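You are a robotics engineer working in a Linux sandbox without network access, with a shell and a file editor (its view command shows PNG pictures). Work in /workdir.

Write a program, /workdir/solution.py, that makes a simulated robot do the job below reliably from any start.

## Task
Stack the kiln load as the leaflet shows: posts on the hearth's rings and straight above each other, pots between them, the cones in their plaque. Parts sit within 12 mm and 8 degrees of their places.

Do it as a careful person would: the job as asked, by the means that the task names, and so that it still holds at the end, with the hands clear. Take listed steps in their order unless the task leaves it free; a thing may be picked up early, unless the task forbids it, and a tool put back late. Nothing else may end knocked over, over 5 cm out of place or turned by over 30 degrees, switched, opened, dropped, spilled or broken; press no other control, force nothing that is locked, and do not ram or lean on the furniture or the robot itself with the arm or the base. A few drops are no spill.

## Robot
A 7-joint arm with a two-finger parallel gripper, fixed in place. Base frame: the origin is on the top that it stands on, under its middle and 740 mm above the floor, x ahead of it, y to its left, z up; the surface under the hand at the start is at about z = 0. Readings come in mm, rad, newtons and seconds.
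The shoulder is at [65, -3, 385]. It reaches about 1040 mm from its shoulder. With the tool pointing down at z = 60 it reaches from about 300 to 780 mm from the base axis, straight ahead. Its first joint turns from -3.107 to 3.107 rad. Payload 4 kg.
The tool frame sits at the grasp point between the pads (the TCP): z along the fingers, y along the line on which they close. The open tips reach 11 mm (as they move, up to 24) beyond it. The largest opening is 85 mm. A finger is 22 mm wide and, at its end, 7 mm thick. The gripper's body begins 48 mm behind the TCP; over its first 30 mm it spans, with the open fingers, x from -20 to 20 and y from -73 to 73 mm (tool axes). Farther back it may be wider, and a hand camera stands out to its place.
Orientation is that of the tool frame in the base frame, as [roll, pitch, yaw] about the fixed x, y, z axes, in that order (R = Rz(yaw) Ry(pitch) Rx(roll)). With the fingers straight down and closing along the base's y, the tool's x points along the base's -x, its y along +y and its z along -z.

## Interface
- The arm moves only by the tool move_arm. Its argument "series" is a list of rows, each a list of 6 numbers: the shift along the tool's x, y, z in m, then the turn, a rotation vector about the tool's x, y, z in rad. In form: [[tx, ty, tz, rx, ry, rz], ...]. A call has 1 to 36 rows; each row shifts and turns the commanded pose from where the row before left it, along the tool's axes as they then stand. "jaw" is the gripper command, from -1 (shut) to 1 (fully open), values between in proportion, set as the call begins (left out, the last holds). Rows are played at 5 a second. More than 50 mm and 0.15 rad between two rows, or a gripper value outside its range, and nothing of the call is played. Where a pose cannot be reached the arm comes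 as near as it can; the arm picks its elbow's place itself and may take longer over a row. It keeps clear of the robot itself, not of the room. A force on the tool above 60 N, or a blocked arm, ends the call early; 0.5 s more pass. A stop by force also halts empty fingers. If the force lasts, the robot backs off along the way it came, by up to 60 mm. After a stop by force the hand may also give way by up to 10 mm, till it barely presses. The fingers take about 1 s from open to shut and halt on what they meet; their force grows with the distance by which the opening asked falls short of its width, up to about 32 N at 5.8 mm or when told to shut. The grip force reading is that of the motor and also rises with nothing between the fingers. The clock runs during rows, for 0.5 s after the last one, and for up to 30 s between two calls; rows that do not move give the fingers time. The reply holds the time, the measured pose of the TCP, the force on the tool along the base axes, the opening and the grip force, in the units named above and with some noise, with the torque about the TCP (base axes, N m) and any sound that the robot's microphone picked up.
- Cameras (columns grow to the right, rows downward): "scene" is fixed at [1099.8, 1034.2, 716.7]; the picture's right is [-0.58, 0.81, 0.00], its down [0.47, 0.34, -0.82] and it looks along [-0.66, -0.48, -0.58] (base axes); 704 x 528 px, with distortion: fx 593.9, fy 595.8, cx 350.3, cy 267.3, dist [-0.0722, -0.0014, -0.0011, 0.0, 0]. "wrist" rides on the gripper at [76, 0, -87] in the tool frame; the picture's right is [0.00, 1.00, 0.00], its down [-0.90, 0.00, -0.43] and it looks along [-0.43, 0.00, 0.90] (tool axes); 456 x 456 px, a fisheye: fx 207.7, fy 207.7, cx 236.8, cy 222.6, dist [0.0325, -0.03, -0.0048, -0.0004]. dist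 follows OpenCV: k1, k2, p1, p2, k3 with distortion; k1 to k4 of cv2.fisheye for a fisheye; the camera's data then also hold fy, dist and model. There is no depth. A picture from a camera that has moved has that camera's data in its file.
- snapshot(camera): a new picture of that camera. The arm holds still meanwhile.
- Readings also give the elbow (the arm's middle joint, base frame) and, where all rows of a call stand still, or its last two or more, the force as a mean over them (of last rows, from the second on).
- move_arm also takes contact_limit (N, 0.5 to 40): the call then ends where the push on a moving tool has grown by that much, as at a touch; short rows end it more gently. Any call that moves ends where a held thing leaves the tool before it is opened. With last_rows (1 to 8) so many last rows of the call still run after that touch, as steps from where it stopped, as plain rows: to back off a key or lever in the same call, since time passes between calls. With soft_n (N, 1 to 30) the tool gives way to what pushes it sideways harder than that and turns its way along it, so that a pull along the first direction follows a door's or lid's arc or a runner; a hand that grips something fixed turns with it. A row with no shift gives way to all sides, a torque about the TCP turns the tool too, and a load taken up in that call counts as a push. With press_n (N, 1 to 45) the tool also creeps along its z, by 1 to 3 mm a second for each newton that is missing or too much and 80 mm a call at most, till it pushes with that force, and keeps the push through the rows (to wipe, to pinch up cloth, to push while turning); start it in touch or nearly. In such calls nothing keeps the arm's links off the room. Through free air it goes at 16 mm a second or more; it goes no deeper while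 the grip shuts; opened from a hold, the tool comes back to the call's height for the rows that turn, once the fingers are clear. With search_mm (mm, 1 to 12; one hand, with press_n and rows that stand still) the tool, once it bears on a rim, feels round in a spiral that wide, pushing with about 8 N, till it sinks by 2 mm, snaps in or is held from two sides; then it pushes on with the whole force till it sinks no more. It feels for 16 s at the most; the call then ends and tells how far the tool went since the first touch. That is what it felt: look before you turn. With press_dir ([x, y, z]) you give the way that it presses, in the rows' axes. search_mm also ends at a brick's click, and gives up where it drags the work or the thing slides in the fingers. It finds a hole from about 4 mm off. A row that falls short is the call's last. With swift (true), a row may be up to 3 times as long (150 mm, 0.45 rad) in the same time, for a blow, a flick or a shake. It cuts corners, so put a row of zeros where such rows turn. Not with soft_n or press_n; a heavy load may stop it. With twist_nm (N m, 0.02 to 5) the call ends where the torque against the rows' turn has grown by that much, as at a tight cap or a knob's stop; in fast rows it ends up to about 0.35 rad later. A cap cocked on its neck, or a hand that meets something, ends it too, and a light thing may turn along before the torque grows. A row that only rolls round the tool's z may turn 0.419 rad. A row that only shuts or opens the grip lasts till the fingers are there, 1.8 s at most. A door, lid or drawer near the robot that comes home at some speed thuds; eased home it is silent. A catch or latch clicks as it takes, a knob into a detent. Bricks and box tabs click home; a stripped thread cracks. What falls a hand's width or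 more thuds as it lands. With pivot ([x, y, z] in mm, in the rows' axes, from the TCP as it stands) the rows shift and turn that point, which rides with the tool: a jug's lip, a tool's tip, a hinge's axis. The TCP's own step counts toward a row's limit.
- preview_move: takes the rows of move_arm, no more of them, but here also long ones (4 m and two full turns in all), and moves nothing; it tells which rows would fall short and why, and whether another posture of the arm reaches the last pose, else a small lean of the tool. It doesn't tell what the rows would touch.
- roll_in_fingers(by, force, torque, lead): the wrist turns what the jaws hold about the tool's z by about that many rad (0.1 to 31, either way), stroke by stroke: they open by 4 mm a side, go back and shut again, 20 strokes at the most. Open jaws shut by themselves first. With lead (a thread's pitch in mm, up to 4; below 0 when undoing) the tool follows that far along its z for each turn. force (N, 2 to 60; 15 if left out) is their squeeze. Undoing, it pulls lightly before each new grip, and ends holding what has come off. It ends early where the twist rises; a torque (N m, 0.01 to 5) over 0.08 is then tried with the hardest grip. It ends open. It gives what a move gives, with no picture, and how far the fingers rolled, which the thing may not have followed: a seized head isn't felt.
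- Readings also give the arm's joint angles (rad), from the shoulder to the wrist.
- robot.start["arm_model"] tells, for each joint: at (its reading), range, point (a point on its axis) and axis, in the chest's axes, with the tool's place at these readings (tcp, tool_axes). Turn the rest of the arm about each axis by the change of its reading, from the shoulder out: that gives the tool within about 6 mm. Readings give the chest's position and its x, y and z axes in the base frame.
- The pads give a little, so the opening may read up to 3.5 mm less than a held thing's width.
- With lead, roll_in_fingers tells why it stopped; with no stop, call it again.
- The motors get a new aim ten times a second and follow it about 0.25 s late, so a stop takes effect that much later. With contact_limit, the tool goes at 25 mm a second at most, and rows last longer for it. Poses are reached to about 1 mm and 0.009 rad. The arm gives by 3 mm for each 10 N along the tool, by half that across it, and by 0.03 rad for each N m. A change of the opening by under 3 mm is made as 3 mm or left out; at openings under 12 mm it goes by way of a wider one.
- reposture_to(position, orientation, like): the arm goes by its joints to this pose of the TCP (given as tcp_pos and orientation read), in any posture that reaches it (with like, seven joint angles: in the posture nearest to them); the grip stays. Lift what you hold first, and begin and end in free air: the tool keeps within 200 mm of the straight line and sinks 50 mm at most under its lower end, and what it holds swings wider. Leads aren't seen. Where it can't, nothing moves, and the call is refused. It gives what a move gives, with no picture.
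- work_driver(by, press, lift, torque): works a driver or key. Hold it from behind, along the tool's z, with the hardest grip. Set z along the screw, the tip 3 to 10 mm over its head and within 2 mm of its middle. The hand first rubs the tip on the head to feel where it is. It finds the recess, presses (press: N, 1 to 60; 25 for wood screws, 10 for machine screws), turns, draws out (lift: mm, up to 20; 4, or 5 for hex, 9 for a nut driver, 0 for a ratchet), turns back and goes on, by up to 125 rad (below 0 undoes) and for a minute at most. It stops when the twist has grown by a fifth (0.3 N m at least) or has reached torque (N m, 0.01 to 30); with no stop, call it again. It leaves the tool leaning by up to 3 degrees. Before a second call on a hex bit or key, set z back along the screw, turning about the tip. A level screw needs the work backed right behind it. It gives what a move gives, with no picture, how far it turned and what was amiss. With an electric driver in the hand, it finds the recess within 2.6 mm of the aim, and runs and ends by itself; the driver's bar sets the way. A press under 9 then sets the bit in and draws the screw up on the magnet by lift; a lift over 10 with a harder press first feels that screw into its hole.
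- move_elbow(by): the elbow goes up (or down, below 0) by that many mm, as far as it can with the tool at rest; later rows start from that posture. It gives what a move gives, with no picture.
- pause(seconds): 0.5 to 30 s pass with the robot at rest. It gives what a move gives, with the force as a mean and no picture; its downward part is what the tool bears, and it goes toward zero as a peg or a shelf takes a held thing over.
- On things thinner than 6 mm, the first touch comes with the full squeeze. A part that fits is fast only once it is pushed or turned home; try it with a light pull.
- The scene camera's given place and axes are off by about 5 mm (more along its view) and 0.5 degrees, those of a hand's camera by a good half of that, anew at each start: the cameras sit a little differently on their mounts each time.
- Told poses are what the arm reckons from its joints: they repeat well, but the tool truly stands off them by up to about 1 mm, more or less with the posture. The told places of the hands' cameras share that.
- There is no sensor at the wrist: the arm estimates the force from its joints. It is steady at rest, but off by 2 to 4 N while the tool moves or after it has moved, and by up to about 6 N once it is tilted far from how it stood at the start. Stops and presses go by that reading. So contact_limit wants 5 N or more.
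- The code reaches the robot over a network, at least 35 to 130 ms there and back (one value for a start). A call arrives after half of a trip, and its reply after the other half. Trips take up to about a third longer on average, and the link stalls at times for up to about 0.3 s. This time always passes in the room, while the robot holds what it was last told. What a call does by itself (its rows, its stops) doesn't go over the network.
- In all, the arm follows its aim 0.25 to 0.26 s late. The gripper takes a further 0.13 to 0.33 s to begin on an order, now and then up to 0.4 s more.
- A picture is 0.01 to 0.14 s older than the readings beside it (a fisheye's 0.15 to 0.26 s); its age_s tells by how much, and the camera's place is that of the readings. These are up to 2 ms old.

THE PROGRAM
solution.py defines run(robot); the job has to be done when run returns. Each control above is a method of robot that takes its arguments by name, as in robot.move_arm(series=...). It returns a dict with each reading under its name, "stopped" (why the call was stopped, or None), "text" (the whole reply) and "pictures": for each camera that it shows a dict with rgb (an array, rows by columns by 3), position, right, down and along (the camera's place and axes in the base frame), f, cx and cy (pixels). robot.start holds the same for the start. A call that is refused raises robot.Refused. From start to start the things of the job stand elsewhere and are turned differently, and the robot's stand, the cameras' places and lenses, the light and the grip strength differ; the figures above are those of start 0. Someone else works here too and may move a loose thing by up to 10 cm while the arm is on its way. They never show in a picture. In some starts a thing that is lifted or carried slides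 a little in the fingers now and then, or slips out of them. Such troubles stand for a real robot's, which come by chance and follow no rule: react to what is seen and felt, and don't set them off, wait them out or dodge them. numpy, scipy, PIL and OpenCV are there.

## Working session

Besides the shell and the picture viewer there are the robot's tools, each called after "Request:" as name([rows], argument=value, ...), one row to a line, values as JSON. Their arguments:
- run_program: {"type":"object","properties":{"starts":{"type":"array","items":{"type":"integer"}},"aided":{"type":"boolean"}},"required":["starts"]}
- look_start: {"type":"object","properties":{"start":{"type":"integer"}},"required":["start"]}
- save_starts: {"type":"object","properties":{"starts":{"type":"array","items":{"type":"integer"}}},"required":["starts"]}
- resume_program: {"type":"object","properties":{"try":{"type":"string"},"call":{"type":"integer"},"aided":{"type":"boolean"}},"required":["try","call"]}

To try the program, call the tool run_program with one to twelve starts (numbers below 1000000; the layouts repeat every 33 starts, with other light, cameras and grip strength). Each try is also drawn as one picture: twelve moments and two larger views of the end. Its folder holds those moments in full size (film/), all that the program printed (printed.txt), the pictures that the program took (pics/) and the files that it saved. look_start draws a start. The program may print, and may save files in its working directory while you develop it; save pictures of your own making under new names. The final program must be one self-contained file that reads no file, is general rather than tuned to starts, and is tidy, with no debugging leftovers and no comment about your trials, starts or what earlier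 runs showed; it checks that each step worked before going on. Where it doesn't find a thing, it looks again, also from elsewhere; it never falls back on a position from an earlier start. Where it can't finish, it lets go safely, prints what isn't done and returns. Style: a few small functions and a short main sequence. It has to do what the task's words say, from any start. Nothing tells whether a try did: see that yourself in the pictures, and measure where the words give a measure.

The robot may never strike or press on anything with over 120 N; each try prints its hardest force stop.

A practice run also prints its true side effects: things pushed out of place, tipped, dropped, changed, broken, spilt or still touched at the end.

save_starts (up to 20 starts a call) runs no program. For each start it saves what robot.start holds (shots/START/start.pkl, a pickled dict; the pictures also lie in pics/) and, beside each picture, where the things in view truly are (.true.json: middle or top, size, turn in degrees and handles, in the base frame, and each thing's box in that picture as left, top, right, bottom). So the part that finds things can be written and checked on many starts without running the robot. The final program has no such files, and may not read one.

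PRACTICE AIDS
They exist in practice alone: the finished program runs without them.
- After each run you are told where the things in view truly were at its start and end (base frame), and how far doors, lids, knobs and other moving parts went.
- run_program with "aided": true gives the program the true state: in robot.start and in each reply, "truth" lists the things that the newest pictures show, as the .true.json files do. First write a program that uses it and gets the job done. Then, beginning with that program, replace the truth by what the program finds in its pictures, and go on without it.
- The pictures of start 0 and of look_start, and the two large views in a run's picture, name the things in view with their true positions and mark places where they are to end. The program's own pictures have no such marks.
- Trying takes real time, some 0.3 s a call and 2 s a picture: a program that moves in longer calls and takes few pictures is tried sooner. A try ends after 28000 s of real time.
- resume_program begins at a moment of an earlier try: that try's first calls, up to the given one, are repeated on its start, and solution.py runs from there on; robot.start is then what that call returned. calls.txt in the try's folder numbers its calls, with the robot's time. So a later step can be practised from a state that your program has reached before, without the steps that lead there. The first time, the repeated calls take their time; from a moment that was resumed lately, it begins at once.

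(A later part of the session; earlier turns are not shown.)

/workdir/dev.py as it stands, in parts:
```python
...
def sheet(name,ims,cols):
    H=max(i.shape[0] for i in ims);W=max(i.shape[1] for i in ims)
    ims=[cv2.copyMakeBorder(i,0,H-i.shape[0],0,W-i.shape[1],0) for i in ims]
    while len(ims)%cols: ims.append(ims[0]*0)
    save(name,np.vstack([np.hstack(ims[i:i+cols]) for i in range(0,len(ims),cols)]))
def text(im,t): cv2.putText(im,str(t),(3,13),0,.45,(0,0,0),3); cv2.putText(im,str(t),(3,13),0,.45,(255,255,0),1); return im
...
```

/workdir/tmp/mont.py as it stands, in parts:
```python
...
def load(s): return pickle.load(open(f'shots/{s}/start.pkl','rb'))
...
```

Request:
run_program(starts=[2070,2071,2072,2073,2074,2075,2076,2077,2078,2079,2080,2081])

```text
start 2070: the program ran to its end; ended at 866 s after 481 calls; force stops 0; side effects: none; picture: runs/037_start2070/film.png
truly, at the start (base frame, mm): tall kiln post middle [608.0, 317.0, 42.0], turned 179.0 degrees; sake cup middle [663.0, 325.0, 35.0], turned 180.0 degrees; tall kiln post middle [598.0, 400.0, 42.0], turned -180.0 degrees; sake cup middle [663.0, 407.0, 35.0], turned -180.0 degrees; tall kiln post middle [598.0, 475.0, 42.0], turned -180.0 degrees; sake cup middle [665.0, 517.0, 35.0], turned -172.0 degrees; round kiln shelf middle [800.0, 380.0, 56.0], turned -180.0 degrees; short kiln post middle [302.0, 325.0, 32.0], turned 180.0 degrees; sauce dish middle [212.0, 369.0, 26.0], turned 173.0 degrees; short kiln post middle [302.0, 400.0, 32.0], turned 180.0 degrees; sauce dish middle [398.0, 598.0, 26.0], turned -22.0 degrees; short kiln post middle [304.0, 460.0, 32.0], turned 96.0 degrees; sauce dish middle [126.0, 628.0, 20.0], turned -27.0 degrees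; round kiln shelf middle [100.0, 380.0, 56.0], turned -180.0 degrees; bud vase middle [735.0, 591.0, 43.0], turned 49.0 degrees; bud vase middle [830.0, 585.0, 43.0], turned 34.0 degrees
truly, at the end (base frame, mm): sake cup middle [451.0, 453.0, 71.0], turned -165.0 degrees; sake cup middle [404.0, 373.0, 71.0], turned 120.0 degrees; tall kiln post middle [392.0, 434.0, 78.0], turned -165.0 degrees; round kiln shelf middle [450.0, 398.0, 112.0], turned -169.0 degrees; short kiln post middle [392.0, 434.0, 136.0], turned 150.0 degrees; sauce dish middle [403.0, 375.0, 130.0], turned -9.0 degrees; round kiln shelf middle [450.0, 399.0, 160.0], turned 24.0 degrees; bud vase middle [407.0, 375.0, 195.0], turned -64.0 degrees; bud vase middle [495.0, 376.0, 195.0], turned 108.0 degrees; cone plaque middle [453.0, 444.0, 172.0], turned -180.0 degrees; yellow witness cone middle [490.0, 447.0, 204.0], turned -180.0 degrees; orange witness cone middle [452.0, 446.0, 204.0], turned -180.0 degrees; purple witness cone middle [414.0, 442.0, 204.0], turned -60.0 degrees; kiln hearth middle [450.0, 400.0, 30.0], turned -180.0 degrees; kiln ware board middle [450.0, 450.0, 26.0], turned -180.0 degrees
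Looking again: stopped in row 4: the held thing left the tool; the commanded pose is now the measured one.
The kiln load is stacked.

start 2071: the program ran to its end; ended at 771 s after 415 calls; force stops 0; side effects: none; picture: runs/037_start2071/film.png
truly, at the start (base frame, mm): tall kiln post middle [598.0, 325.0, 42.0], turned -180.0 degrees; sake cup middle [663.0, 325.0, 35.0], turned -180.0 degrees; tall kiln post middle [598.0, 400.0, 42.0], turned -180.0 degrees; sake cup middle [663.0, 407.0, 35.0], turned -180.0 degrees; tall kiln post middle [607.0, 466.0, 42.0], turned -173.0 degrees; sake cup middle [663.0, 489.0, 35.0], turned -180.0 degrees; round kiln shelf middle [800.0, 380.0, 56.0], turned -180.0 degrees; short kiln post middle [293.0, 334.0, 32.0], turned 32.0 degrees; sauce dish middle [230.0, 294.0, 26.0], turned -171.0 degrees; short kiln post middle [311.0, 396.0, 32.0], turned -170.0 degrees; sauce dish middle [140.0, 627.0, 21.0], turned 76.0 degrees; short kiln post middle [302.0, 475.0, 32.0], turned 180.0 degrees; sauce dish middle [213.0, 435.0, 26.0], turned -32.0 degrees; round kiln shelf middle [100.0, 380.0, 56.0], turned -180.0 degrees; bud vase middle [510.0, 605.0, 43.0], turned 180.0 degrees; bud vase middle [813.0, 575.0, 43.0], turned 92.0 degrees
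truly, at the end (base frame, mm): tall kiln post middle [510.0, 434.0, 78.0], turned -179.0 degrees; sake cup middle [406.0, 375.0, 71.0], turned 120.0 degrees; tall kiln post middle [394.0, 433.0, 78.0], turned -158.0 degrees; round kiln shelf middle [449.0, 401.0, 112.0], turned -162.0 degrees; short kiln post middle [394.0, 436.0, 136.0], turned 3.0 degrees; sauce dish middle [405.0, 376.0, 130.0], turned 90.0 degrees; round kiln shelf middle [453.0, 400.0, 160.0], turned 21.0 degrees; bud vase middle [496.0, 373.0, 195.0], turned 165.0 degrees; bud vase middle [406.0, 374.0, 195.0], turned 168.0 degrees; cone plaque middle [452.0, 444.0, 172.0], turned 180.0 degrees; yellow witness cone middle [489.0, 447.0, 204.0], turned 180.0 degrees; orange witness cone middle [452.0, 446.0, 204.0], turned 180.0 degrees; purple witness cone middle [417.0, 447.0, 204.0], turned 180.0 degrees; kiln hearth middle [450.0, 400.0, 30.0], turned -180.0 degrees; kiln ware board middle [450.0, 450.0, 26.0], turned -180.0 degrees; kiln leaflet middle [439.0, 125.0, 133.0], turned 174.0 degrees
The kiln load is stacked.

start 2072: the program ran to its end; ended at 750 s after 408 calls; force stops 0; side effects: none; picture: runs/037_start2072/film.png
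truly, at the start (base frame, mm): tall kiln post middle [585.0, 345.0, 42.0], turned 174.0 degrees; sake cup middle [663.0, 325.0, 35.0], turned -180.0 degrees; tall kiln post middle [592.0, 414.0, 42.0], turned -155.0 degrees; sake cup middle [663.0, 407.0, 35.0], turned -180.0 degrees; tall kiln post middle [598.0, 475.0, 42.0], turned -180.0 degrees; sake cup middle [663.0, 489.0, 35.0], turned -180.0 degrees; round kiln shelf middle [800.0, 380.0, 56.0], turned -180.0 degrees; short kiln post middle [301.0, 338.0, 32.0], turned -39.0 degrees; sauce dish middle [191.0, 286.0, 26.0], turned 140.0 degrees; short kiln post middle [302.0, 400.0, 32.0], turned 180.0 degrees; sauce dish middle [237.0, 407.0, 26.0], turned 180.0 degrees; short kiln post middle [302.0, 475.0, 32.0], turned 180.0 degrees; sauce dish middle [237.0, 489.0, 26.0], turned -180.0 degrees; round kiln shelf middle [100.0, 380.0, 56.0], turned -180.0 degrees; bud vase middle [836.0, 613.0, 43.0], turned -140.0 degrees; bud vase middle [670.0, 590.0, 43.0], turned -141.0 degrees
truly, at the end (base frame, mm): tall kiln post middle [508.0, 435.0, 78.0], turned -171.0 degrees; sake cup middle [450.0, 454.0, 71.0], turned -165.0 degrees; sake cup middle [404.0, 376.0, 71.0], turned 120.0 degrees; tall kiln post middle [392.0, 435.0, 78.0], turned -165.0 degrees; sake cup middle [495.0, 375.0, 71.0], turned 180.0 degrees; round kiln shelf middle [448.0, 400.0, 112.0], turned -160.0 degrees; short kiln post middle [393.0, 435.0, 136.0], turned -68.0 degrees; short kiln post middle [508.0, 435.0, 136.0], turned 165.0 degrees; sauce dish middle [406.0, 375.0, 130.0], turned 165.0 degrees; sauce dish middle [452.0, 454.0, 130.0], turned -150.0 degrees; round kiln shelf middle [449.0, 402.0, 160.0], turned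 24.0 degrees; bud vase middle [404.0, 377.0, 195.0], turned -64.0 degrees; bud vase middle [494.0, 373.0, 195.0], turned -141.0 degrees; cone plaque middle [450.0, 445.0, 172.0], turned 179.0 degrees; yellow witness cone middle [486.0, 450.0, 204.0], turned 180.0 degrees; orange witness cone middle [450.0, 449.0, 204.0], turned 179.0 degrees
The kiln load is stacked.

start 2073: the program ran to its end; ended at 737 s after 407 calls; force stops 0; side effects: none; picture: runs/037_start2073/film.png
truly, at the start (base frame, mm): tall kiln post middle [548.0, 325.0, 42.0], turned -180.0 degrees; sake cup middle [613.0, 325.0, 35.0], turned 180.0 degrees; tall kiln post middle [548.0, 400.0, 42.0], turned -180.0 degrees; sake cup middle [613.0, 407.0, 35.0], turned -180.0 degrees; tall kiln post middle [548.0, 475.0, 42.0], turned -180.0 degrees; sake cup middle [613.0, 489.0, 35.0], turned -180.0 degrees; round kiln shelf middle [750.0, 380.0, 56.0], turned -180.0 degrees; short kiln post middle [252.0, 325.0, 32.0], turned 180.0 degrees; sauce dish middle [187.0, 325.0, 26.0], turned -180.0 degrees; short kiln post middle [252.0, 400.0, 32.0], turned 180.0 degrees; sauce dish middle [159.0, 460.0, 26.0], turned -59.0 degrees; short kiln post middle [252.0, 475.0, 32.0], turned -180.0 degrees; sauce dish middle [422.0, 575.0, 26.0], turned 147.0 degrees; round kiln shelf middle [50.0, 380.0, 56.0], turned -180.0 degrees; bud vase middle [535.0, 603.0, 43.0], turned 29.0 degrees; bud vase middle [723.0, 595.0, 43.0], turned -118.0 degrees
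truly, at the end (base frame, mm): sake cup middle [400.0, 452.0, 71.0], turned 180.0 degrees; tall kiln post middle [343.0, 434.0, 78.0], turned -165.0 degrees; sake cup middle [354.0, 374.0, 71.0], turned -165.0 degrees; tall kiln post middle [458.0, 434.0, 78.0], turned -180.0 degrees; round kiln shelf middle [401.0, 399.0, 112.0], turned 101.0 degrees; short kiln post middle [342.0, 434.0, 136.0], turned 150.0 degrees; short kiln post middle [458.0, 435.0, 136.0], turned 165.0 degrees; sauce dish middle [355.0, 374.0, 130.0], turned -104.0 degrees; sauce dish middle [401.0, 453.0, 130.0], turned 133.0 degrees; round kiln shelf middle [400.0, 399.0, 160.0], turned 18.0 degrees; bud vase middle [445.0, 374.0, 195.0], turned 14.0 degrees; bud vase middle [353.0, 374.0, 195.0], turned -29.0 degrees; cone plaque middle [399.0, 443.0, 172.0], turned 180.0 degrees; yellow witness cone middle [433.0, 441.0, 204.0], turned -60.0 degrees; orange witness cone middle [399.0, 446.0, 204.0], turned -180.0 degrees; purple witness cone middle [364.0, 445.0, 204.0], turned 180.0 degrees
The kiln load is stacked.

start 2074: the program ran to its end; ended at 1091 s after 538 calls; force stops 0; side effects: kiln vase broken; picture: runs/037_start2074/film.png
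truly, at the start (base frame, mm): tall kiln post middle [598.0, 325.0, 42.0], turned -180.0 degrees; sake cup middle [669.0, 308.0, 35.0], turned 110.0 degrees; tall kiln post middle [598.0, 400.0, 42.0], turned -180.0 degrees; sake cup middle [663.0, 407.0, 35.0], turned -180.0 degrees; tall kiln post middle [598.0, 475.0, 42.0], turned -180.0 degrees; sake cup middle [663.0, 489.0, 35.0], turned -180.0 degrees; round kiln shelf middle [800.0, 380.0, 56.0], turned -180.0 degrees; short kiln post middle [302.0, 325.0, 32.0], turned 180.0 degrees; sauce dish middle [237.0, 325.0, 26.0], turned -180.0 degrees; short kiln post middle [302.0, 400.0, 32.0], turned 180.0 degrees; sauce dish middle [220.0, 417.0, 26.0], turned -111.0 degrees; short kiln post middle [285.0, 494.0, 32.0], turned -125.0 degrees; sauce dish middle [162.0, 598.0, 26.0], turned -177.0 degrees; round kiln shelf middle [100.0, 380.0, 56.0], turned -180.0 degrees; bud vase middle [435.0, 613.0, 43.0], turned 6.0 degrees; bud vase middle [662.0, 581.0, 43.0], turned 4.0 degrees
truly, at the end (base frame, mm): tall kiln post middle [451.0, 334.0, 78.0], turned -172.0 degrees; tall kiln post middle [509.0, 433.0, 78.0], turned -179.0 degrees; sake cup middle [497.0, 374.0, 71.0], turned 180.0 degrees; round kiln shelf middle [453.0, 401.0, 112.0], turned 108.0 degrees; short kiln post middle [509.0, 435.0, 136.0], turned 174.0 degrees; sauce dish middle [497.0, 374.0, 130.0], turned 160.0 degrees; round kiln shelf middle [449.0, 402.0, 160.0], turned 21.0 degrees; bud vase middle [15601.0, 8631.0, -60741.0], turned -4.0 degrees; bud vase middle [496.0, 371.0, 195.0], turned 4.0 degrees; cone plaque middle [285.0, 565.0, 20.0], turned 180.0 degrees; yellow witness cone middle [65.0, 543.0, 42.0], turned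 180.0 degrees; orange witness cone middle [175.0, 543.0, 42.0], turned 180.0 degrees; purple witness cone middle [138.0, 541.0, 42.0], turned 35.0 degrees; kiln hearth middle [450.0, 400.0, 30.0], turned -180.0 degrees; kiln ware board middle [450.0, 450.0, 26.0], turned 180.0 degrees; kiln leaflet middle [402.0, 132.0, 133.0], turned -171.0 degrees
Looking again: stopped in row 4: the held thing left the tool; the commanded pose is now the measured one.
Looking again: stopped in row 4: the held thing left the tool; the commanded pose is now the measured one.
Looking again: no vase was found that can be brought to its place.
Looking again: no vase was found that can be brought to its place.
Looking again: no vase was found that can be brought to its place.
Looking again: no vase was found that can be brought to its place.
Not in place: vase, plaque, yellow cone, orange cone, purple cone.

start 2075: the program ran to its end; ended at 739 s after 404 calls; force stops 0; side effects: none; picture: runs/037_start2075/film.png
truly, at the start (base frame, mm): tall kiln post middle [598.0, 225.0, 42.0], turned -180.0 degrees; sake cup middle [663.0, 225.0, 35.0], turned 180.0 degrees; tall kiln post middle [598.0, 300.0, 42.0], turned -180.0 degrees; sake cup middle [662.0, 291.0, 35.0], turned -11.0 degrees; tall kiln post middle [598.0, 375.0, 42.0], turned -180.0 degrees; sake cup middle [663.0, 389.0, 35.0], turned -180.0 degrees; round kiln shelf middle [800.0, 280.0, 56.0], turned -180.0 degrees; short kiln post middle [302.0, 225.0, 32.0], turned 180.0 degrees; sauce dish middle [213.0, 203.0, 26.0], turned 156.0 degrees; short kiln post middle [302.0, 300.0, 32.0], turned 180.0 degrees; sauce dish middle [214.0, 309.0, 26.0], turned -22.0 degrees; short kiln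 post middle [302.0, 375.0, 32.0], turned -180.0 degrees; sauce dish middle [237.0, 389.0, 26.0], turned -180.0 degrees; round kiln shelf middle [100.0, 280.0, 56.0], turned -180.0 degrees; bud vase middle [838.0, 450.0, 43.0], turned 84.0 degrees; bud vase middle [696.0, 513.0, 43.0], turned 138.0 degrees
truly, at the end (base frame, mm): tall kiln post middle [394.0, 334.0, 78.0], turned -155.0 degrees; sake cup middle [405.0, 275.0, 71.0], turned -11.0 degrees; round kiln shelf middle [448.0, 301.0, 112.0], turned -160.0 degrees; short kiln post middle [394.0, 333.0, 136.0], turned 164.0 degrees; sauce dish middle [405.0, 274.0, 130.0], turned -75.0 degrees; round kiln shelf middle [450.0, 305.0, 160.0], turned 24.0 degrees; bud vase middle [405.0, 274.0, 195.0], turned 163.0 degrees; bud vase middle [496.0, 273.0, 195.0], turned 153.0 degrees; cone plaque middle [450.0, 343.0, 172.0], turned 0.0 degrees; yellow witness cone middle [489.0, 341.0, 204.0], turned 60.0 degrees; orange witness cone middle [450.0, 345.0, 204.0], turned 180.0 degrees; purple witness cone middle [413.0, 346.0, 204.0], turned 180.0 degrees; kiln hearth middle [450.0, 300.0, 30.0], turned -180.0 degrees; kiln ware board middle [450.0, 350.0, 26.0], turned 180.0 degrees; kiln leaflet middle [479.0, 38.0, 133.0], turned -175.0 degrees
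The kiln load is stacked.

start 2076: the program ran to its end; ended at 836 s after 439 calls; force stops 0; side effects: none; picture: runs/037_start2076/film.png
truly, at the start (base frame, mm): tall kiln post middle [598.0, 325.0, 42.0], turned 180.0 degrees; sake cup middle [663.0, 325.0, 35.0], turned 180.0 degrees; tall kiln post middle [598.0, 400.0, 42.0], turned 180.0 degrees; sake cup middle [663.0, 407.0, 35.0], turned 180.0 degrees; tall kiln post middle [598.0, 475.0, 42.0], turned 180.0 degrees; sake cup middle [663.0, 489.0, 35.0], turned 180.0 degrees; round kiln shelf middle [800.0, 380.0, 56.0], turned 180.0 degrees; short kiln post middle [302.0, 325.0, 32.0], turned 180.0 degrees; sauce dish middle [185.0, 274.0, 21.0], turned -10.0 degrees; short kiln post middle [302.0, 400.0, 32.0], turned 180.0 degrees; sauce dish middle [237.0, 407.0, 26.0], turned 180.0 degrees; short kiln post middle [287.0, 493.0, 32.0], turned 71.0 degrees; sauce dish middle [393.0, 600.0, 26.0], turned 109.0 degrees; round kiln shelf middle [100.0, 380.0, 56.0], turned 180.0 degrees; bud vase middle [751.0, 597.0, 43.0], turned 89.0 degrees; bud vase middle [825.0, 540.0, 43.0], turned 180.0 degrees
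truly, at the end (base frame, mm): sake cup middle [404.0, 373.0, 71.0], turned 120.0 degrees; tall kiln post middle [393.0, 434.0, 78.0], turned -165.0 degrees; round kiln shelf middle [453.0, 403.0, 112.0], turned -161.0 degrees; short kiln post middle [392.0, 435.0, 136.0], turned 150.0 degrees; sauce dish middle [405.0, 374.0, 130.0], turned 150.0 degrees; round kiln shelf middle [449.0, 402.0, 160.0], turned 26.0 degrees; bud vase middle [493.0, 375.0, 195.0], turned 149.0 degrees; bud vase middle [403.0, 375.0, 195.0], turned -90.0 degrees; cone plaque middle [451.0, 444.0, 172.0], turned -180.0 degrees; yellow witness cone middle [486.0, 446.0, 204.0], turned 179.0 degrees; orange witness cone middle [452.0, 446.0, 204.0], turned 179.0 degrees; purple witness cone middle [416.0, 446.0, 204.0], turned -180.0 degrees; kiln hearth middle [450.0, 400.0, 30.0], turned -180.0 degrees; kiln ware board middle [450.0, 450.0, 26.0], turned -180.0 degrees; kiln leaflet middle [501.0, 157.0, 133.0], turned 176.0 degrees
The kiln load is stacked.

start 2077: the program ran to its end; ended at 738 s after 409 calls; force stops 0; side effects: none; picture: runs/037_start2077/film.png
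truly, at the start (base frame, mm): tall kiln post middle [548.0, 275.0, 42.0], turned -180.0 degrees; sake cup middle [673.0, 200.0, 23.0], turned -89.0 degrees; tall kiln post middle [548.0, 350.0, 42.0], turned -180.0 degrees; sake cup middle [613.0, 357.0, 35.0], turned -180.0 degrees; tall kiln post middle [542.0, 407.0, 42.0], turned 81.0 degrees; sake cup middle [613.0, 439.0, 35.0], turned -180.0 degrees; round kiln shelf middle [750.0, 330.0, 56.0], turned -180.0 degrees; short kiln post middle [252.0, 275.0, 32.0], turned 180.0 degrees; sauce dish middle [187.0, 275.0, 26.0], turned -180.0 degrees; short kiln post middle [252.0, 350.0, 32.0], turned 180.0 degrees; sauce dish middle [397.0, 525.0, 26.0], turned -104.0 degrees; short kiln post middle [252.0, 425.0, 32.0], turned -180.0 degrees; sauce dish middle [181.0, 348.0, 26.0], turned 141.0 degrees; round kiln shelf middle [50.0, 330.0, 56.0], turned -180.0 degrees; bud vase middle [757.0, 547.0, 43.0], turned 117.0 degrees; bud vase middle [629.0, 508.0, 43.0], turned 168.0 degrees
truly, at the end (base frame, mm): tall kiln post middle [457.0, 385.0, 78.0], turned -165.0 degrees; sake cup middle [353.0, 324.0, 71.0], turned -60.0 degrees; tall kiln post middle [343.0, 384.0, 78.0], turned -165.0 degrees; round kiln shelf middle [401.0, 348.0, 112.0], turned 95.0 degrees; short kiln post middle [342.0, 384.0, 136.0], turned 150.0 degrees; sauce dish middle [354.0, 324.0, 130.0], turned 66.0 degrees; round kiln shelf middle [398.0, 350.0, 160.0], turned 8.0 degrees; bud vase middle [353.0, 325.0, 195.0], turned -153.0 degrees; bud vase middle [444.0, 324.0, 195.0], turned 152.0 degrees; cone plaque middle [400.0, 393.0, 172.0], turned 180.0 degrees; yellow witness cone middle [435.0, 397.0, 204.0], turned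 -180.0 degrees; orange witness cone middle [400.0, 396.0, 204.0], turned 179.0 degrees; purple witness cone middle [364.0, 396.0, 204.0], turned 180.0 degrees; kiln hearth middle [400.0, 350.0, 30.0], turned -180.0 degrees; kiln ware board middle [400.0, 400.0, 26.0], turned 180.0 degrees; kiln leaflet middle [389.0, 58.0, 133.0], turned 170.0 degrees
The kiln load is stacked.

start 2078: the program ran to its end; ended at 878 s after 470 calls; force stops 0; side effects: none; picture: runs/037_start2078/film.png
truly, at the start (base frame, mm): tall kiln post middle [598.0, 225.0, 42.0], turned -180.0 degrees; sake cup middle [663.0, 225.0, 35.0], turned -180.0 degrees; tall kiln post middle [598.0, 300.0, 42.0], turned -180.0 degrees; sake cup middle [654.0, 291.0, 35.0], turned 75.0 degrees; tall kiln post middle [598.0, 375.0, 42.0], turned -180.0 degrees; sake cup middle [663.0, 389.0, 35.0], turned -180.0 degrees; round kiln shelf middle [800.0, 280.0, 56.0], turned -180.0 degrees; short kiln post middle [302.0, 225.0, 32.0], turned -180.0 degrees; sauce dish middle [237.0, 225.0, 26.0], turned -180.0 degrees; short kiln post middle [302.0, 300.0, 32.0], turned 180.0 degrees; sauce dish middle [219.0, 334.0, 26.0], turned 89.0 degrees; short kiln post middle [302.0, 375.0, 32.0], turned -180.0 degrees; sauce dish middle [404.0, 528.0, 20.0], turned 28.0 degrees; round kiln shelf middle [100.0, 280.0, 56.0], turned -180.0 degrees; bud vase middle [542.0, 497.0, 43.0], turned 54.0 degrees; bud vase middle [825.0, 440.0, 43.0], turned -180.0 degrees
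truly, at the end (base frame, mm): tall kiln post middle [507.0, 334.0, 78.0], turned -165.0 degrees; tall kiln post middle [393.0, 335.0, 78.0], turned -165.0 degrees; sake cup middle [404.0, 275.0, 71.0], turned 76.0 degrees; round kiln shelf middle [445.0, 299.0, 112.0], turned -163.0 degrees; short kiln post middle [393.0, 335.0, 136.0], turned 164.0 degrees; sauce dish middle [404.0, 276.0, 130.0], turned 88.0 degrees; round kiln shelf middle [449.0, 305.0, 160.0], turned 16.0 degrees; bud vase middle [495.0, 274.0, 195.0], turned 39.0 degrees; bud vase middle [405.0, 274.0, 195.0], turned -101.0 degrees; cone plaque middle [449.0, 345.0, 172.0], turned 179.0 degrees; yellow witness cone middle [484.0, 349.0, 204.0], turned 179.0 degrees; orange witness cone middle [449.0, 350.0, 204.0], turned 179.0 degrees; purple witness cone middle [413.0, 348.0, 204.0], turned 179.0 degrees; kiln hearth middle [450.0, 300.0, 30.0], turned 180.0 degrees; kiln ware board middle [450.0, 350.0, 26.0], turned -180.0 degrees; kiln leaflet middle [480.0, 15.0, 133.0], turned 166.0 degrees
Looking again: the short post is not where it was.
Looking again: stopped in row 5: the held thing left the tool; the commanded pose is now the measured one.
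The kiln load is stacked.

start 2079: the program ran to its end; ended at 739 s after 403 calls; force stops 0; side effects: none; picture: runs/037_start2079/film.png
truly, at the start (base frame, mm): tall kiln post middle [598.0, 325.0, 42.0], turned -180.0 degrees; sake cup middle [745.0, 252.0, 23.0], turned -97.0 degrees; tall kiln post middle [598.0, 400.0, 42.0], turned -180.0 degrees; sake cup middle [668.0, 368.0, 35.0], turned -172.0 degrees; tall kiln post middle [598.0, 475.0, 42.0], turned -180.0 degrees; sake cup middle [663.0, 489.0, 35.0], turned -180.0 degrees; round kiln shelf middle [800.0, 380.0, 56.0], turned -180.0 degrees; short kiln post middle [302.0, 325.0, 32.0], turned 180.0 degrees; sauce dish middle [208.0, 313.0, 26.0], turned -96.0 degrees; short kiln post middle [302.0, 400.0, 32.0], turned 180.0 degrees; sauce dish middle [210.0, 486.0, 26.0], turned -26.0 degrees; short kiln post middle [302.0, 475.0, 32.0], turned -180.0 degrees; sauce dish middle [82.0, 601.0, 26.0], turned 149.0 degrees; round kiln shelf middle [100.0, 380.0, 56.0], turned -180.0 degrees; bud vase middle [706.0, 574.0, 43.0], turned -104.0 degrees; bud vase middle [610.0, 591.0, 43.0], turned 169.0 degrees
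truly, at the end (base frame, mm): tall kiln post middle [392.0, 434.0, 78.0], turned -173.0 degrees; sake cup middle [405.0, 376.0, 71.0], turned -90.0 degrees; round kiln shelf middle [450.0, 401.0, 112.0], turned -163.0 degrees; short kiln post middle [393.0, 435.0, 136.0], turned 164.0 degrees; sauce dish middle [405.0, 375.0, 130.0], turned -110.0 degrees; round kiln shelf middle [449.0, 401.0, 160.0], turned 24.0 degrees; bud vase middle [406.0, 375.0, 195.0], turned -44.0 degrees; bud vase middle [494.0, 373.0, 195.0], turned 154.0 degrees; cone plaque middle [450.0, 445.0, 172.0], turned 0.0 degrees; yellow witness cone middle [487.0, 449.0, 204.0], turned 179.0 degrees; orange witness cone middle [451.0, 448.0, 204.0], turned 180.0 degrees; purple witness cone middle [415.0, 448.0, 204.0], turned 175.0 degrees; kiln hearth middle [450.0, 400.0, 30.0], turned -180.0 degrees; kiln ware board middle [450.0, 450.0, 26.0], turned -180.0 degrees; kiln leaflet middle [486.0, 161.0, 133.0], turned 180.0 degrees
The kiln load is stacked.

start 2080: the program ran to its end; ended at 763 s after 410 calls; force stops 0; side effects: none; picture: runs/037_start2080/film.png
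truly, at the start (base frame, mm): tall kiln post middle [594.0, 312.0, 42.0], turned 73.0 degrees; sake cup middle [661.0, 310.0, 35.0], turned -93.0 degrees; tall kiln post middle [598.0, 400.0, 42.0], turned -180.0 degrees; sake cup middle [663.0, 407.0, 35.0], turned -180.0 degrees; tall kiln post middle [598.0, 475.0, 42.0], turned -180.0 degrees; sake cup middle [663.0, 489.0, 35.0], turned -180.0 degrees; round kiln shelf middle [800.0, 380.0, 56.0], turned -180.0 degrees; short kiln post middle [302.0, 325.0, 32.0], turned 180.0 degrees; sauce dish middle [208.0, 320.0, 26.0], turned -154.0 degrees; short kiln post middle [302.0, 400.0, 32.0], turned 180.0 degrees; sauce dish middle [127.0, 626.0, 21.0], turned -171.0 degrees; short kiln post middle [285.0, 462.0, 32.0], turned -149.0 degrees; sauce dish middle [415.0, 595.0, 26.0], turned 0.0 degrees; round kiln shelf middle [100.0, 380.0, 56.0], turned -180.0 degrees; bud vase middle [643.0, 583.0, 43.0], turned 62.0 degrees; bud vase middle [718.0, 603.0, 43.0], turned -32.0 degrees
truly, at the end (base frame, mm): sake cup middle [451.0, 453.0, 71.0], turned -78.0 degrees; sake cup middle [405.0, 373.0, 71.0], turned 119.0 degrees; tall kiln post middle [393.0, 434.0, 78.0], turned -165.0 degrees; round kiln shelf middle [451.0, 398.0, 112.0], turned 102.0 degrees; short kiln post middle [392.0, 434.0, 136.0], turned 150.0 degrees; sauce dish middle [402.0, 376.0, 130.0], turned -143.0 degrees; round kiln shelf middle [450.0, 398.0, 160.0], turned 21.0 degrees; bud vase middle [495.0, 372.0, 195.0], turned 46.0 degrees; bud vase middle [403.0, 375.0, 195.0], turned 28.0 degrees; cone plaque middle [450.0, 443.0, 172.0], turned 180.0 degrees; yellow witness cone middle [486.0, 446.0, 204.0], turned 180.0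 degrees; orange witness cone middle [449.0, 445.0, 204.0], turned 180.0 degrees; purple witness cone middle [411.0, 441.0, 204.0], turned -60.0 degrees; kiln hearth middle [450.0, 400.0, 30.0], turned -180.0 degrees; kiln ware board middle [450.0, 450.0, 26.0], turned 180.0 degrees; kiln leaflet middle [433.0, 136.0, 133.0], turned -171.0 degrees
The kiln load is stacked.

start 2081: the program ran to its end; ended at 866 s after 441 calls; force stops 0; side effects: none; picture: runs/037_start2081/film.png
truly, at the start (base frame, mm): tall kiln post middle [598.0, 325.0, 42.0], turned -180.0 degrees; sake cup middle [663.0, 325.0, 35.0], turned 180.0 degrees; tall kiln post middle [593.0, 420.0, 42.0], turned -91.0 degrees; sake cup middle [663.0, 407.0, 35.0], turned -180.0 degrees; tall kiln post middle [598.0, 475.0, 42.0], turned -180.0 degrees; sake cup middle [663.0, 489.0, 35.0], turned -180.0 degrees; round kiln shelf middle [800.0, 380.0, 56.0], turned -180.0 degrees; short kiln post middle [302.0, 325.0, 32.0], turned 180.0 degrees; sauce dish middle [183.0, 274.0, 21.0], turned -105.0 degrees; short kiln post middle [302.0, 400.0, 32.0], turned 180.0 degrees; sauce dish middle [417.0, 589.0, 26.0], turned -157.0 degrees; short kiln post middle [302.0, 475.0, 32.0], turned -180.0 degrees; sauce dish middle [132.0, 628.0, 20.0], turned 109.0 degrees; round kiln shelf middle [100.0, 380.0, 56.0], turned -180.0 degrees; bud vase middle [514.0, 570.0, 43.0], turned -67.0 degrees; bud vase middle [665.0, 572.0, 43.0], turned -116.0 degrees
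truly, at the end (base frame, mm): sake cup middle [405.0, 375.0, 71.0], turned 120.0 degrees; tall kiln post middle [392.0, 434.0, 78.0], turned -165.0 degrees; round kiln shelf middle [451.0, 402.0, 112.0], turned -162.0 degrees; short kiln post middle [392.0, 440.0, 136.0], turned 160.0 degrees; sauce dish middle [405.0, 374.0, 130.0], turned -88.0 degrees; round kiln shelf middle [451.0, 401.0, 160.0], turned 21.0 degrees; bud vase middle [495.0, 373.0, 195.0], turned -81.0 degrees; bud vase middle [405.0, 375.0, 195.0], turned -85.0 degrees; cone plaque middle [451.0, 444.0, 172.0], turned 180.0 degrees; yellow witness cone middle [486.0, 448.0, 204.0], turned 180.0 degrees; orange witness cone middle [450.0, 449.0, 204.0], turned 180.0 degrees; purple witness cone middle [414.0, 448.0, 204.0], turned -180.0 degrees; kiln hearth middle [450.0, 400.0, 30.0], turned -180.0 degrees; kiln ware board middle [450.0, 450.0, 26.0], turned -180.0 degrees; kiln leaflet middle [449.0, 132.0, 133.0], turned 174.0 degrees
Looking again: the dish is not where it was put.
The kiln load is stacked.
```

View /workdir/runs/037_start2074/film.png

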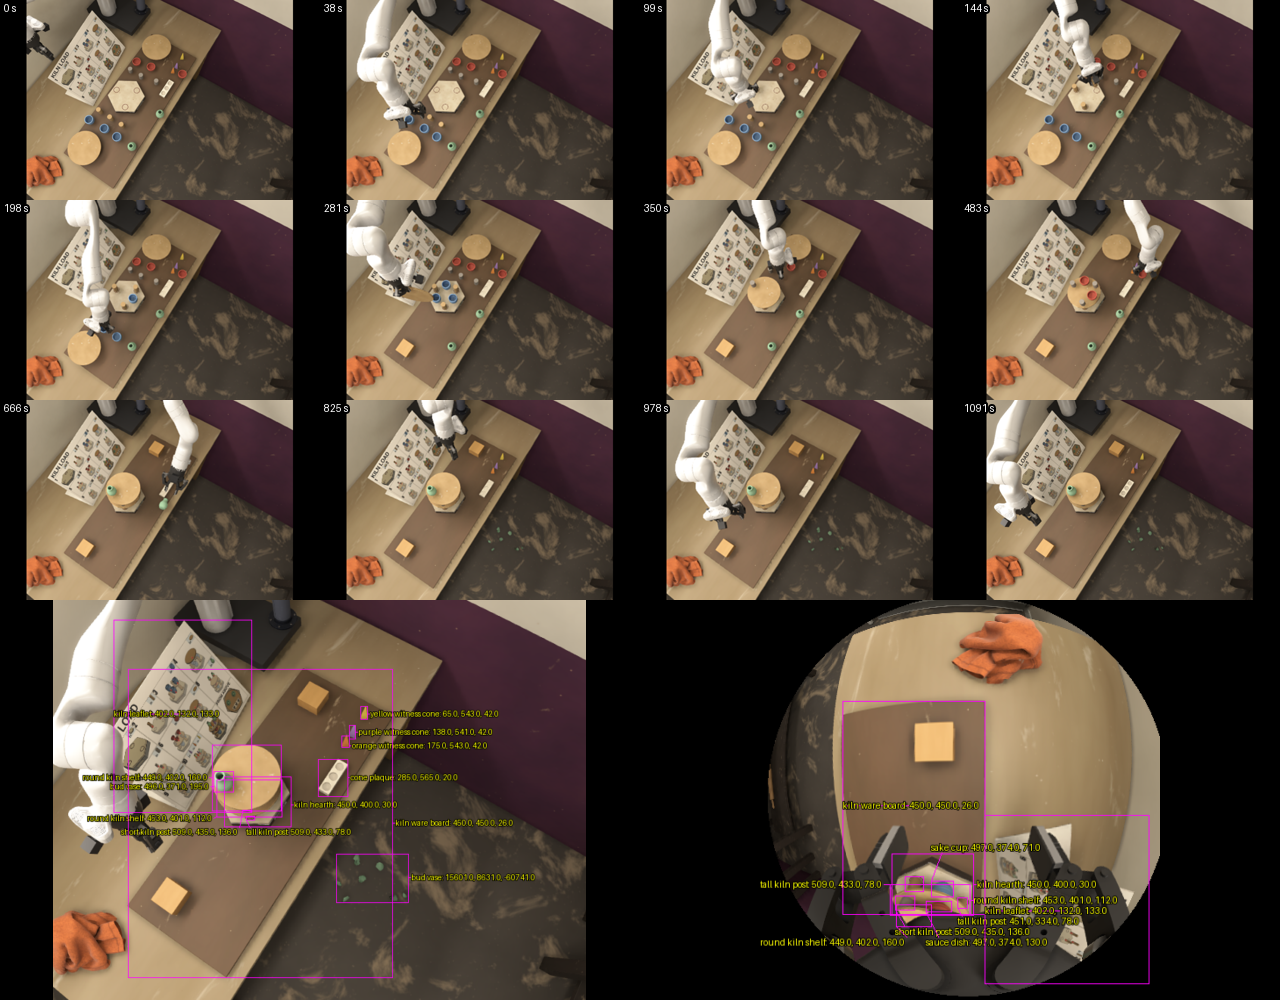

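```bash
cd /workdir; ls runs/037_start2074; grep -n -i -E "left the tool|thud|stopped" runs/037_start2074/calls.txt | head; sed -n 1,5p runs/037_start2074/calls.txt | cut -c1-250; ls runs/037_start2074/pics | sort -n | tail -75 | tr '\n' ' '
```

```text
calls.txt
film
film.png
pics
printed.txt
solution.py
1 1.3 s move_arm
2 2.9 s move_arm
3 6.0 s reposture_to
4 9.3 s reposture_to
5 12.5 s reposture_to
418_wrist.png 422_wrist.json 422_wrist.png 429_wrist.json 429_wrist.png 433_wrist.json 433_wrist.png 438_wrist.json 438_wrist.png 442_wrist.json 442_wrist.png 447_wrist.json 447_wrist.png 452_wrist.json 452_wrist.png 456_wrist.json 456_wrist.png 460_wrist.json 460_wrist.png 467_wrist.json 467_wrist.png 472_wrist.json 472_wrist.png 476_wrist.json 476_wrist.png 480_wrist.json 480_wrist.png 485_wrist.json 485_wrist.png 489_wrist.json 489_wrist.png 494_wrist.json 494_wrist.png 498_wrist.json 498_wrist.png 505_wrist.json 505_wrist.png 509_wrist.json 509_wrist.png 513_wrist.json 513_wrist.png 518_wrist.json 518_wrist.png 523_wrist.json 523_wrist.png 527_wrist.json 527_wrist.png 531_wrist.json 531_wrist.png 535_wrist.json 535_wrist.png 543_wrist.json 543_wrist.png 547_wrist.json 547_wrist.png 551_wrist.json 551_wrist.png 555_wrist.json 555_wrist.png 561_wrist.json 561_wrist.png 565_wrist.json 565_wrist.png 569_wrist.json 569_wrist.png 573_wrist.json 573_wrist.png 580_wrist.json 580_wrist.png 584_wrist.json 584_wrist.png 589_wrist.json 589_wrist.png 593_wrist.json 593_wrist.png 
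```

```bash
cd /workdir && awk '$2>590 && $2<790' runs/037_start2074/calls.txt | tr '\n' ';' | sed 's/move_arm/m/g; s/reposture_to/r/g; s/ s / /g'; echo; python - <<'E'
import json,glob,os
for f in sorted(glob.glob('runs/037_start2074/pics/*wrist.json'),key=lambda p:int(os.path.basename(p).split('_')[0])):
    n=int(os.path.basename(f).split('_')[0])
    if 325<n<425:
        d=json.load(open(f)); print(n,[round(x) for x in d['position']],[round(x,2) for x in d['along']])
E
```

```text
310 592.6 r;311 595.5 r;312 596.7 m;313 596.8 snapshot;314 600.0 r;315 603.2 r;316 604.4 m;317 604.4 snapshot;318 606.1 r;319 607.7 r;320 608.9 m;321 609.0 snapshot;322 625.5 r;323 627.0 r;324 628.8 m;325 628.9 snapshot;326 630.1 m;327 631.8 m;328 631.9 snapshot;329 634.8 m;330 636.3 m;331 637.9 m;332 639.4 m;333 641.8 r;334 643.6 r;335 644.8 m;336 650.1 m;337 651.3 m;338 653.5 m;339 653.6 snapshot;340 657.4 r;341 660.1 r;342 661.5 m;343 661.6 snapshot;344 663.5 m;345 663.6 snapshot;346 665.6 r;347 666.5 r;348 667.9 m;349 668.0 snapshot;350 669.9 m;351 669.9 snapshot;352 671.2 m;353 672.8 m;354 672.9 snapshot;355 676.2 m;356 677.8 m;357 679.4 m;358 681.0 m;359 682.9 m;360 685.1 r;361 687.3 r;362 689.9 m;363 690.0 snapshot;364 692.9 r;365 695.7 r;366 696.9 m;367 697.0 snapshot;368 700.2 r;369 703.4 r;370 704.6 m;371 704.6 snapshot;372 706.2 r;373 707.9 r;374 709.1 m;375 709.2 snapshot;376 721.8 m;377 724.4 m;378 726.2 r;379 728.0 r;380 729.8 r;381 731.0 m;382 731.1 snapshot;383 734.8 r;384 738.4 r;385 739.6 m;386 739.7 snapshot;387 742.9 r;388 746.2 r;389 747.4 m;390 747.5 snapshot;391 749.7 r;392 751.4 r;393 752.6 m;394 752.6 snapshot;395 773.6 r;396 776.0 r;397 778.1 r;398 779.3 m;399 779.4 snapshot;400 782.2 r;401 785.1 r;402 786.2 m;403 786.3 snapshot;404 789.5 r;
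335 [452, 456, 358] [0.0, -0.43, -0.9]
340 [438, 649, 270] [0.0, -0.18, -0.98]
343 [437, 649, 225] [0.0, -0.18, -0.98]
352 [209, 475, 358] [0.07, -0.42, -0.9]
356 [468, 564, 358] [-0.43, -0.08, -0.9]
361 [452, 456, 358] [-0.0, -0.43, -0.9]
365 [699, 447, 375] [-0.13, -0.13, -0.98]
369 [660, 575, 274] [0.04, 0.07, -1.0]
373 [661, 576, 229] [0.04, 0.07, -1.0]
384 [493, 368, 426] [0.04, 0.07, -1.0]
388 [222, 528, 177] [0.83, 0.19, -0.52]
390 [207, 595, 176] [0.83, 0.19, -0.52]
395 [216, 542, 175] [0.83, 0.12, -0.54]
397 [204, 610, 172] [0.83, 0.12, -0.54]
400 [210, 577, 109] [0.84, 0.12, -0.53]
409 [208, 476, 359] [0.08, -0.42, -0.9]
413 [467, 564, 358] [-0.43, -0.07, -0.9]
418 [452, 457, 358] [0.0, -0.43, -0.9]
422 [698, 446, 376] [-0.13, -0.13, -0.98]
```

```bash
cd /workdir && python - <<'E'
from dev import *
ims=[text(cv2.imread(f'runs/037_start2074/pics/{n}_wrist.png')[:,:,::-1].copy(),n) for n in (340,343,356,388,397,400)]
sheet('a',ims,3)
E
```

```text
(no output)
```

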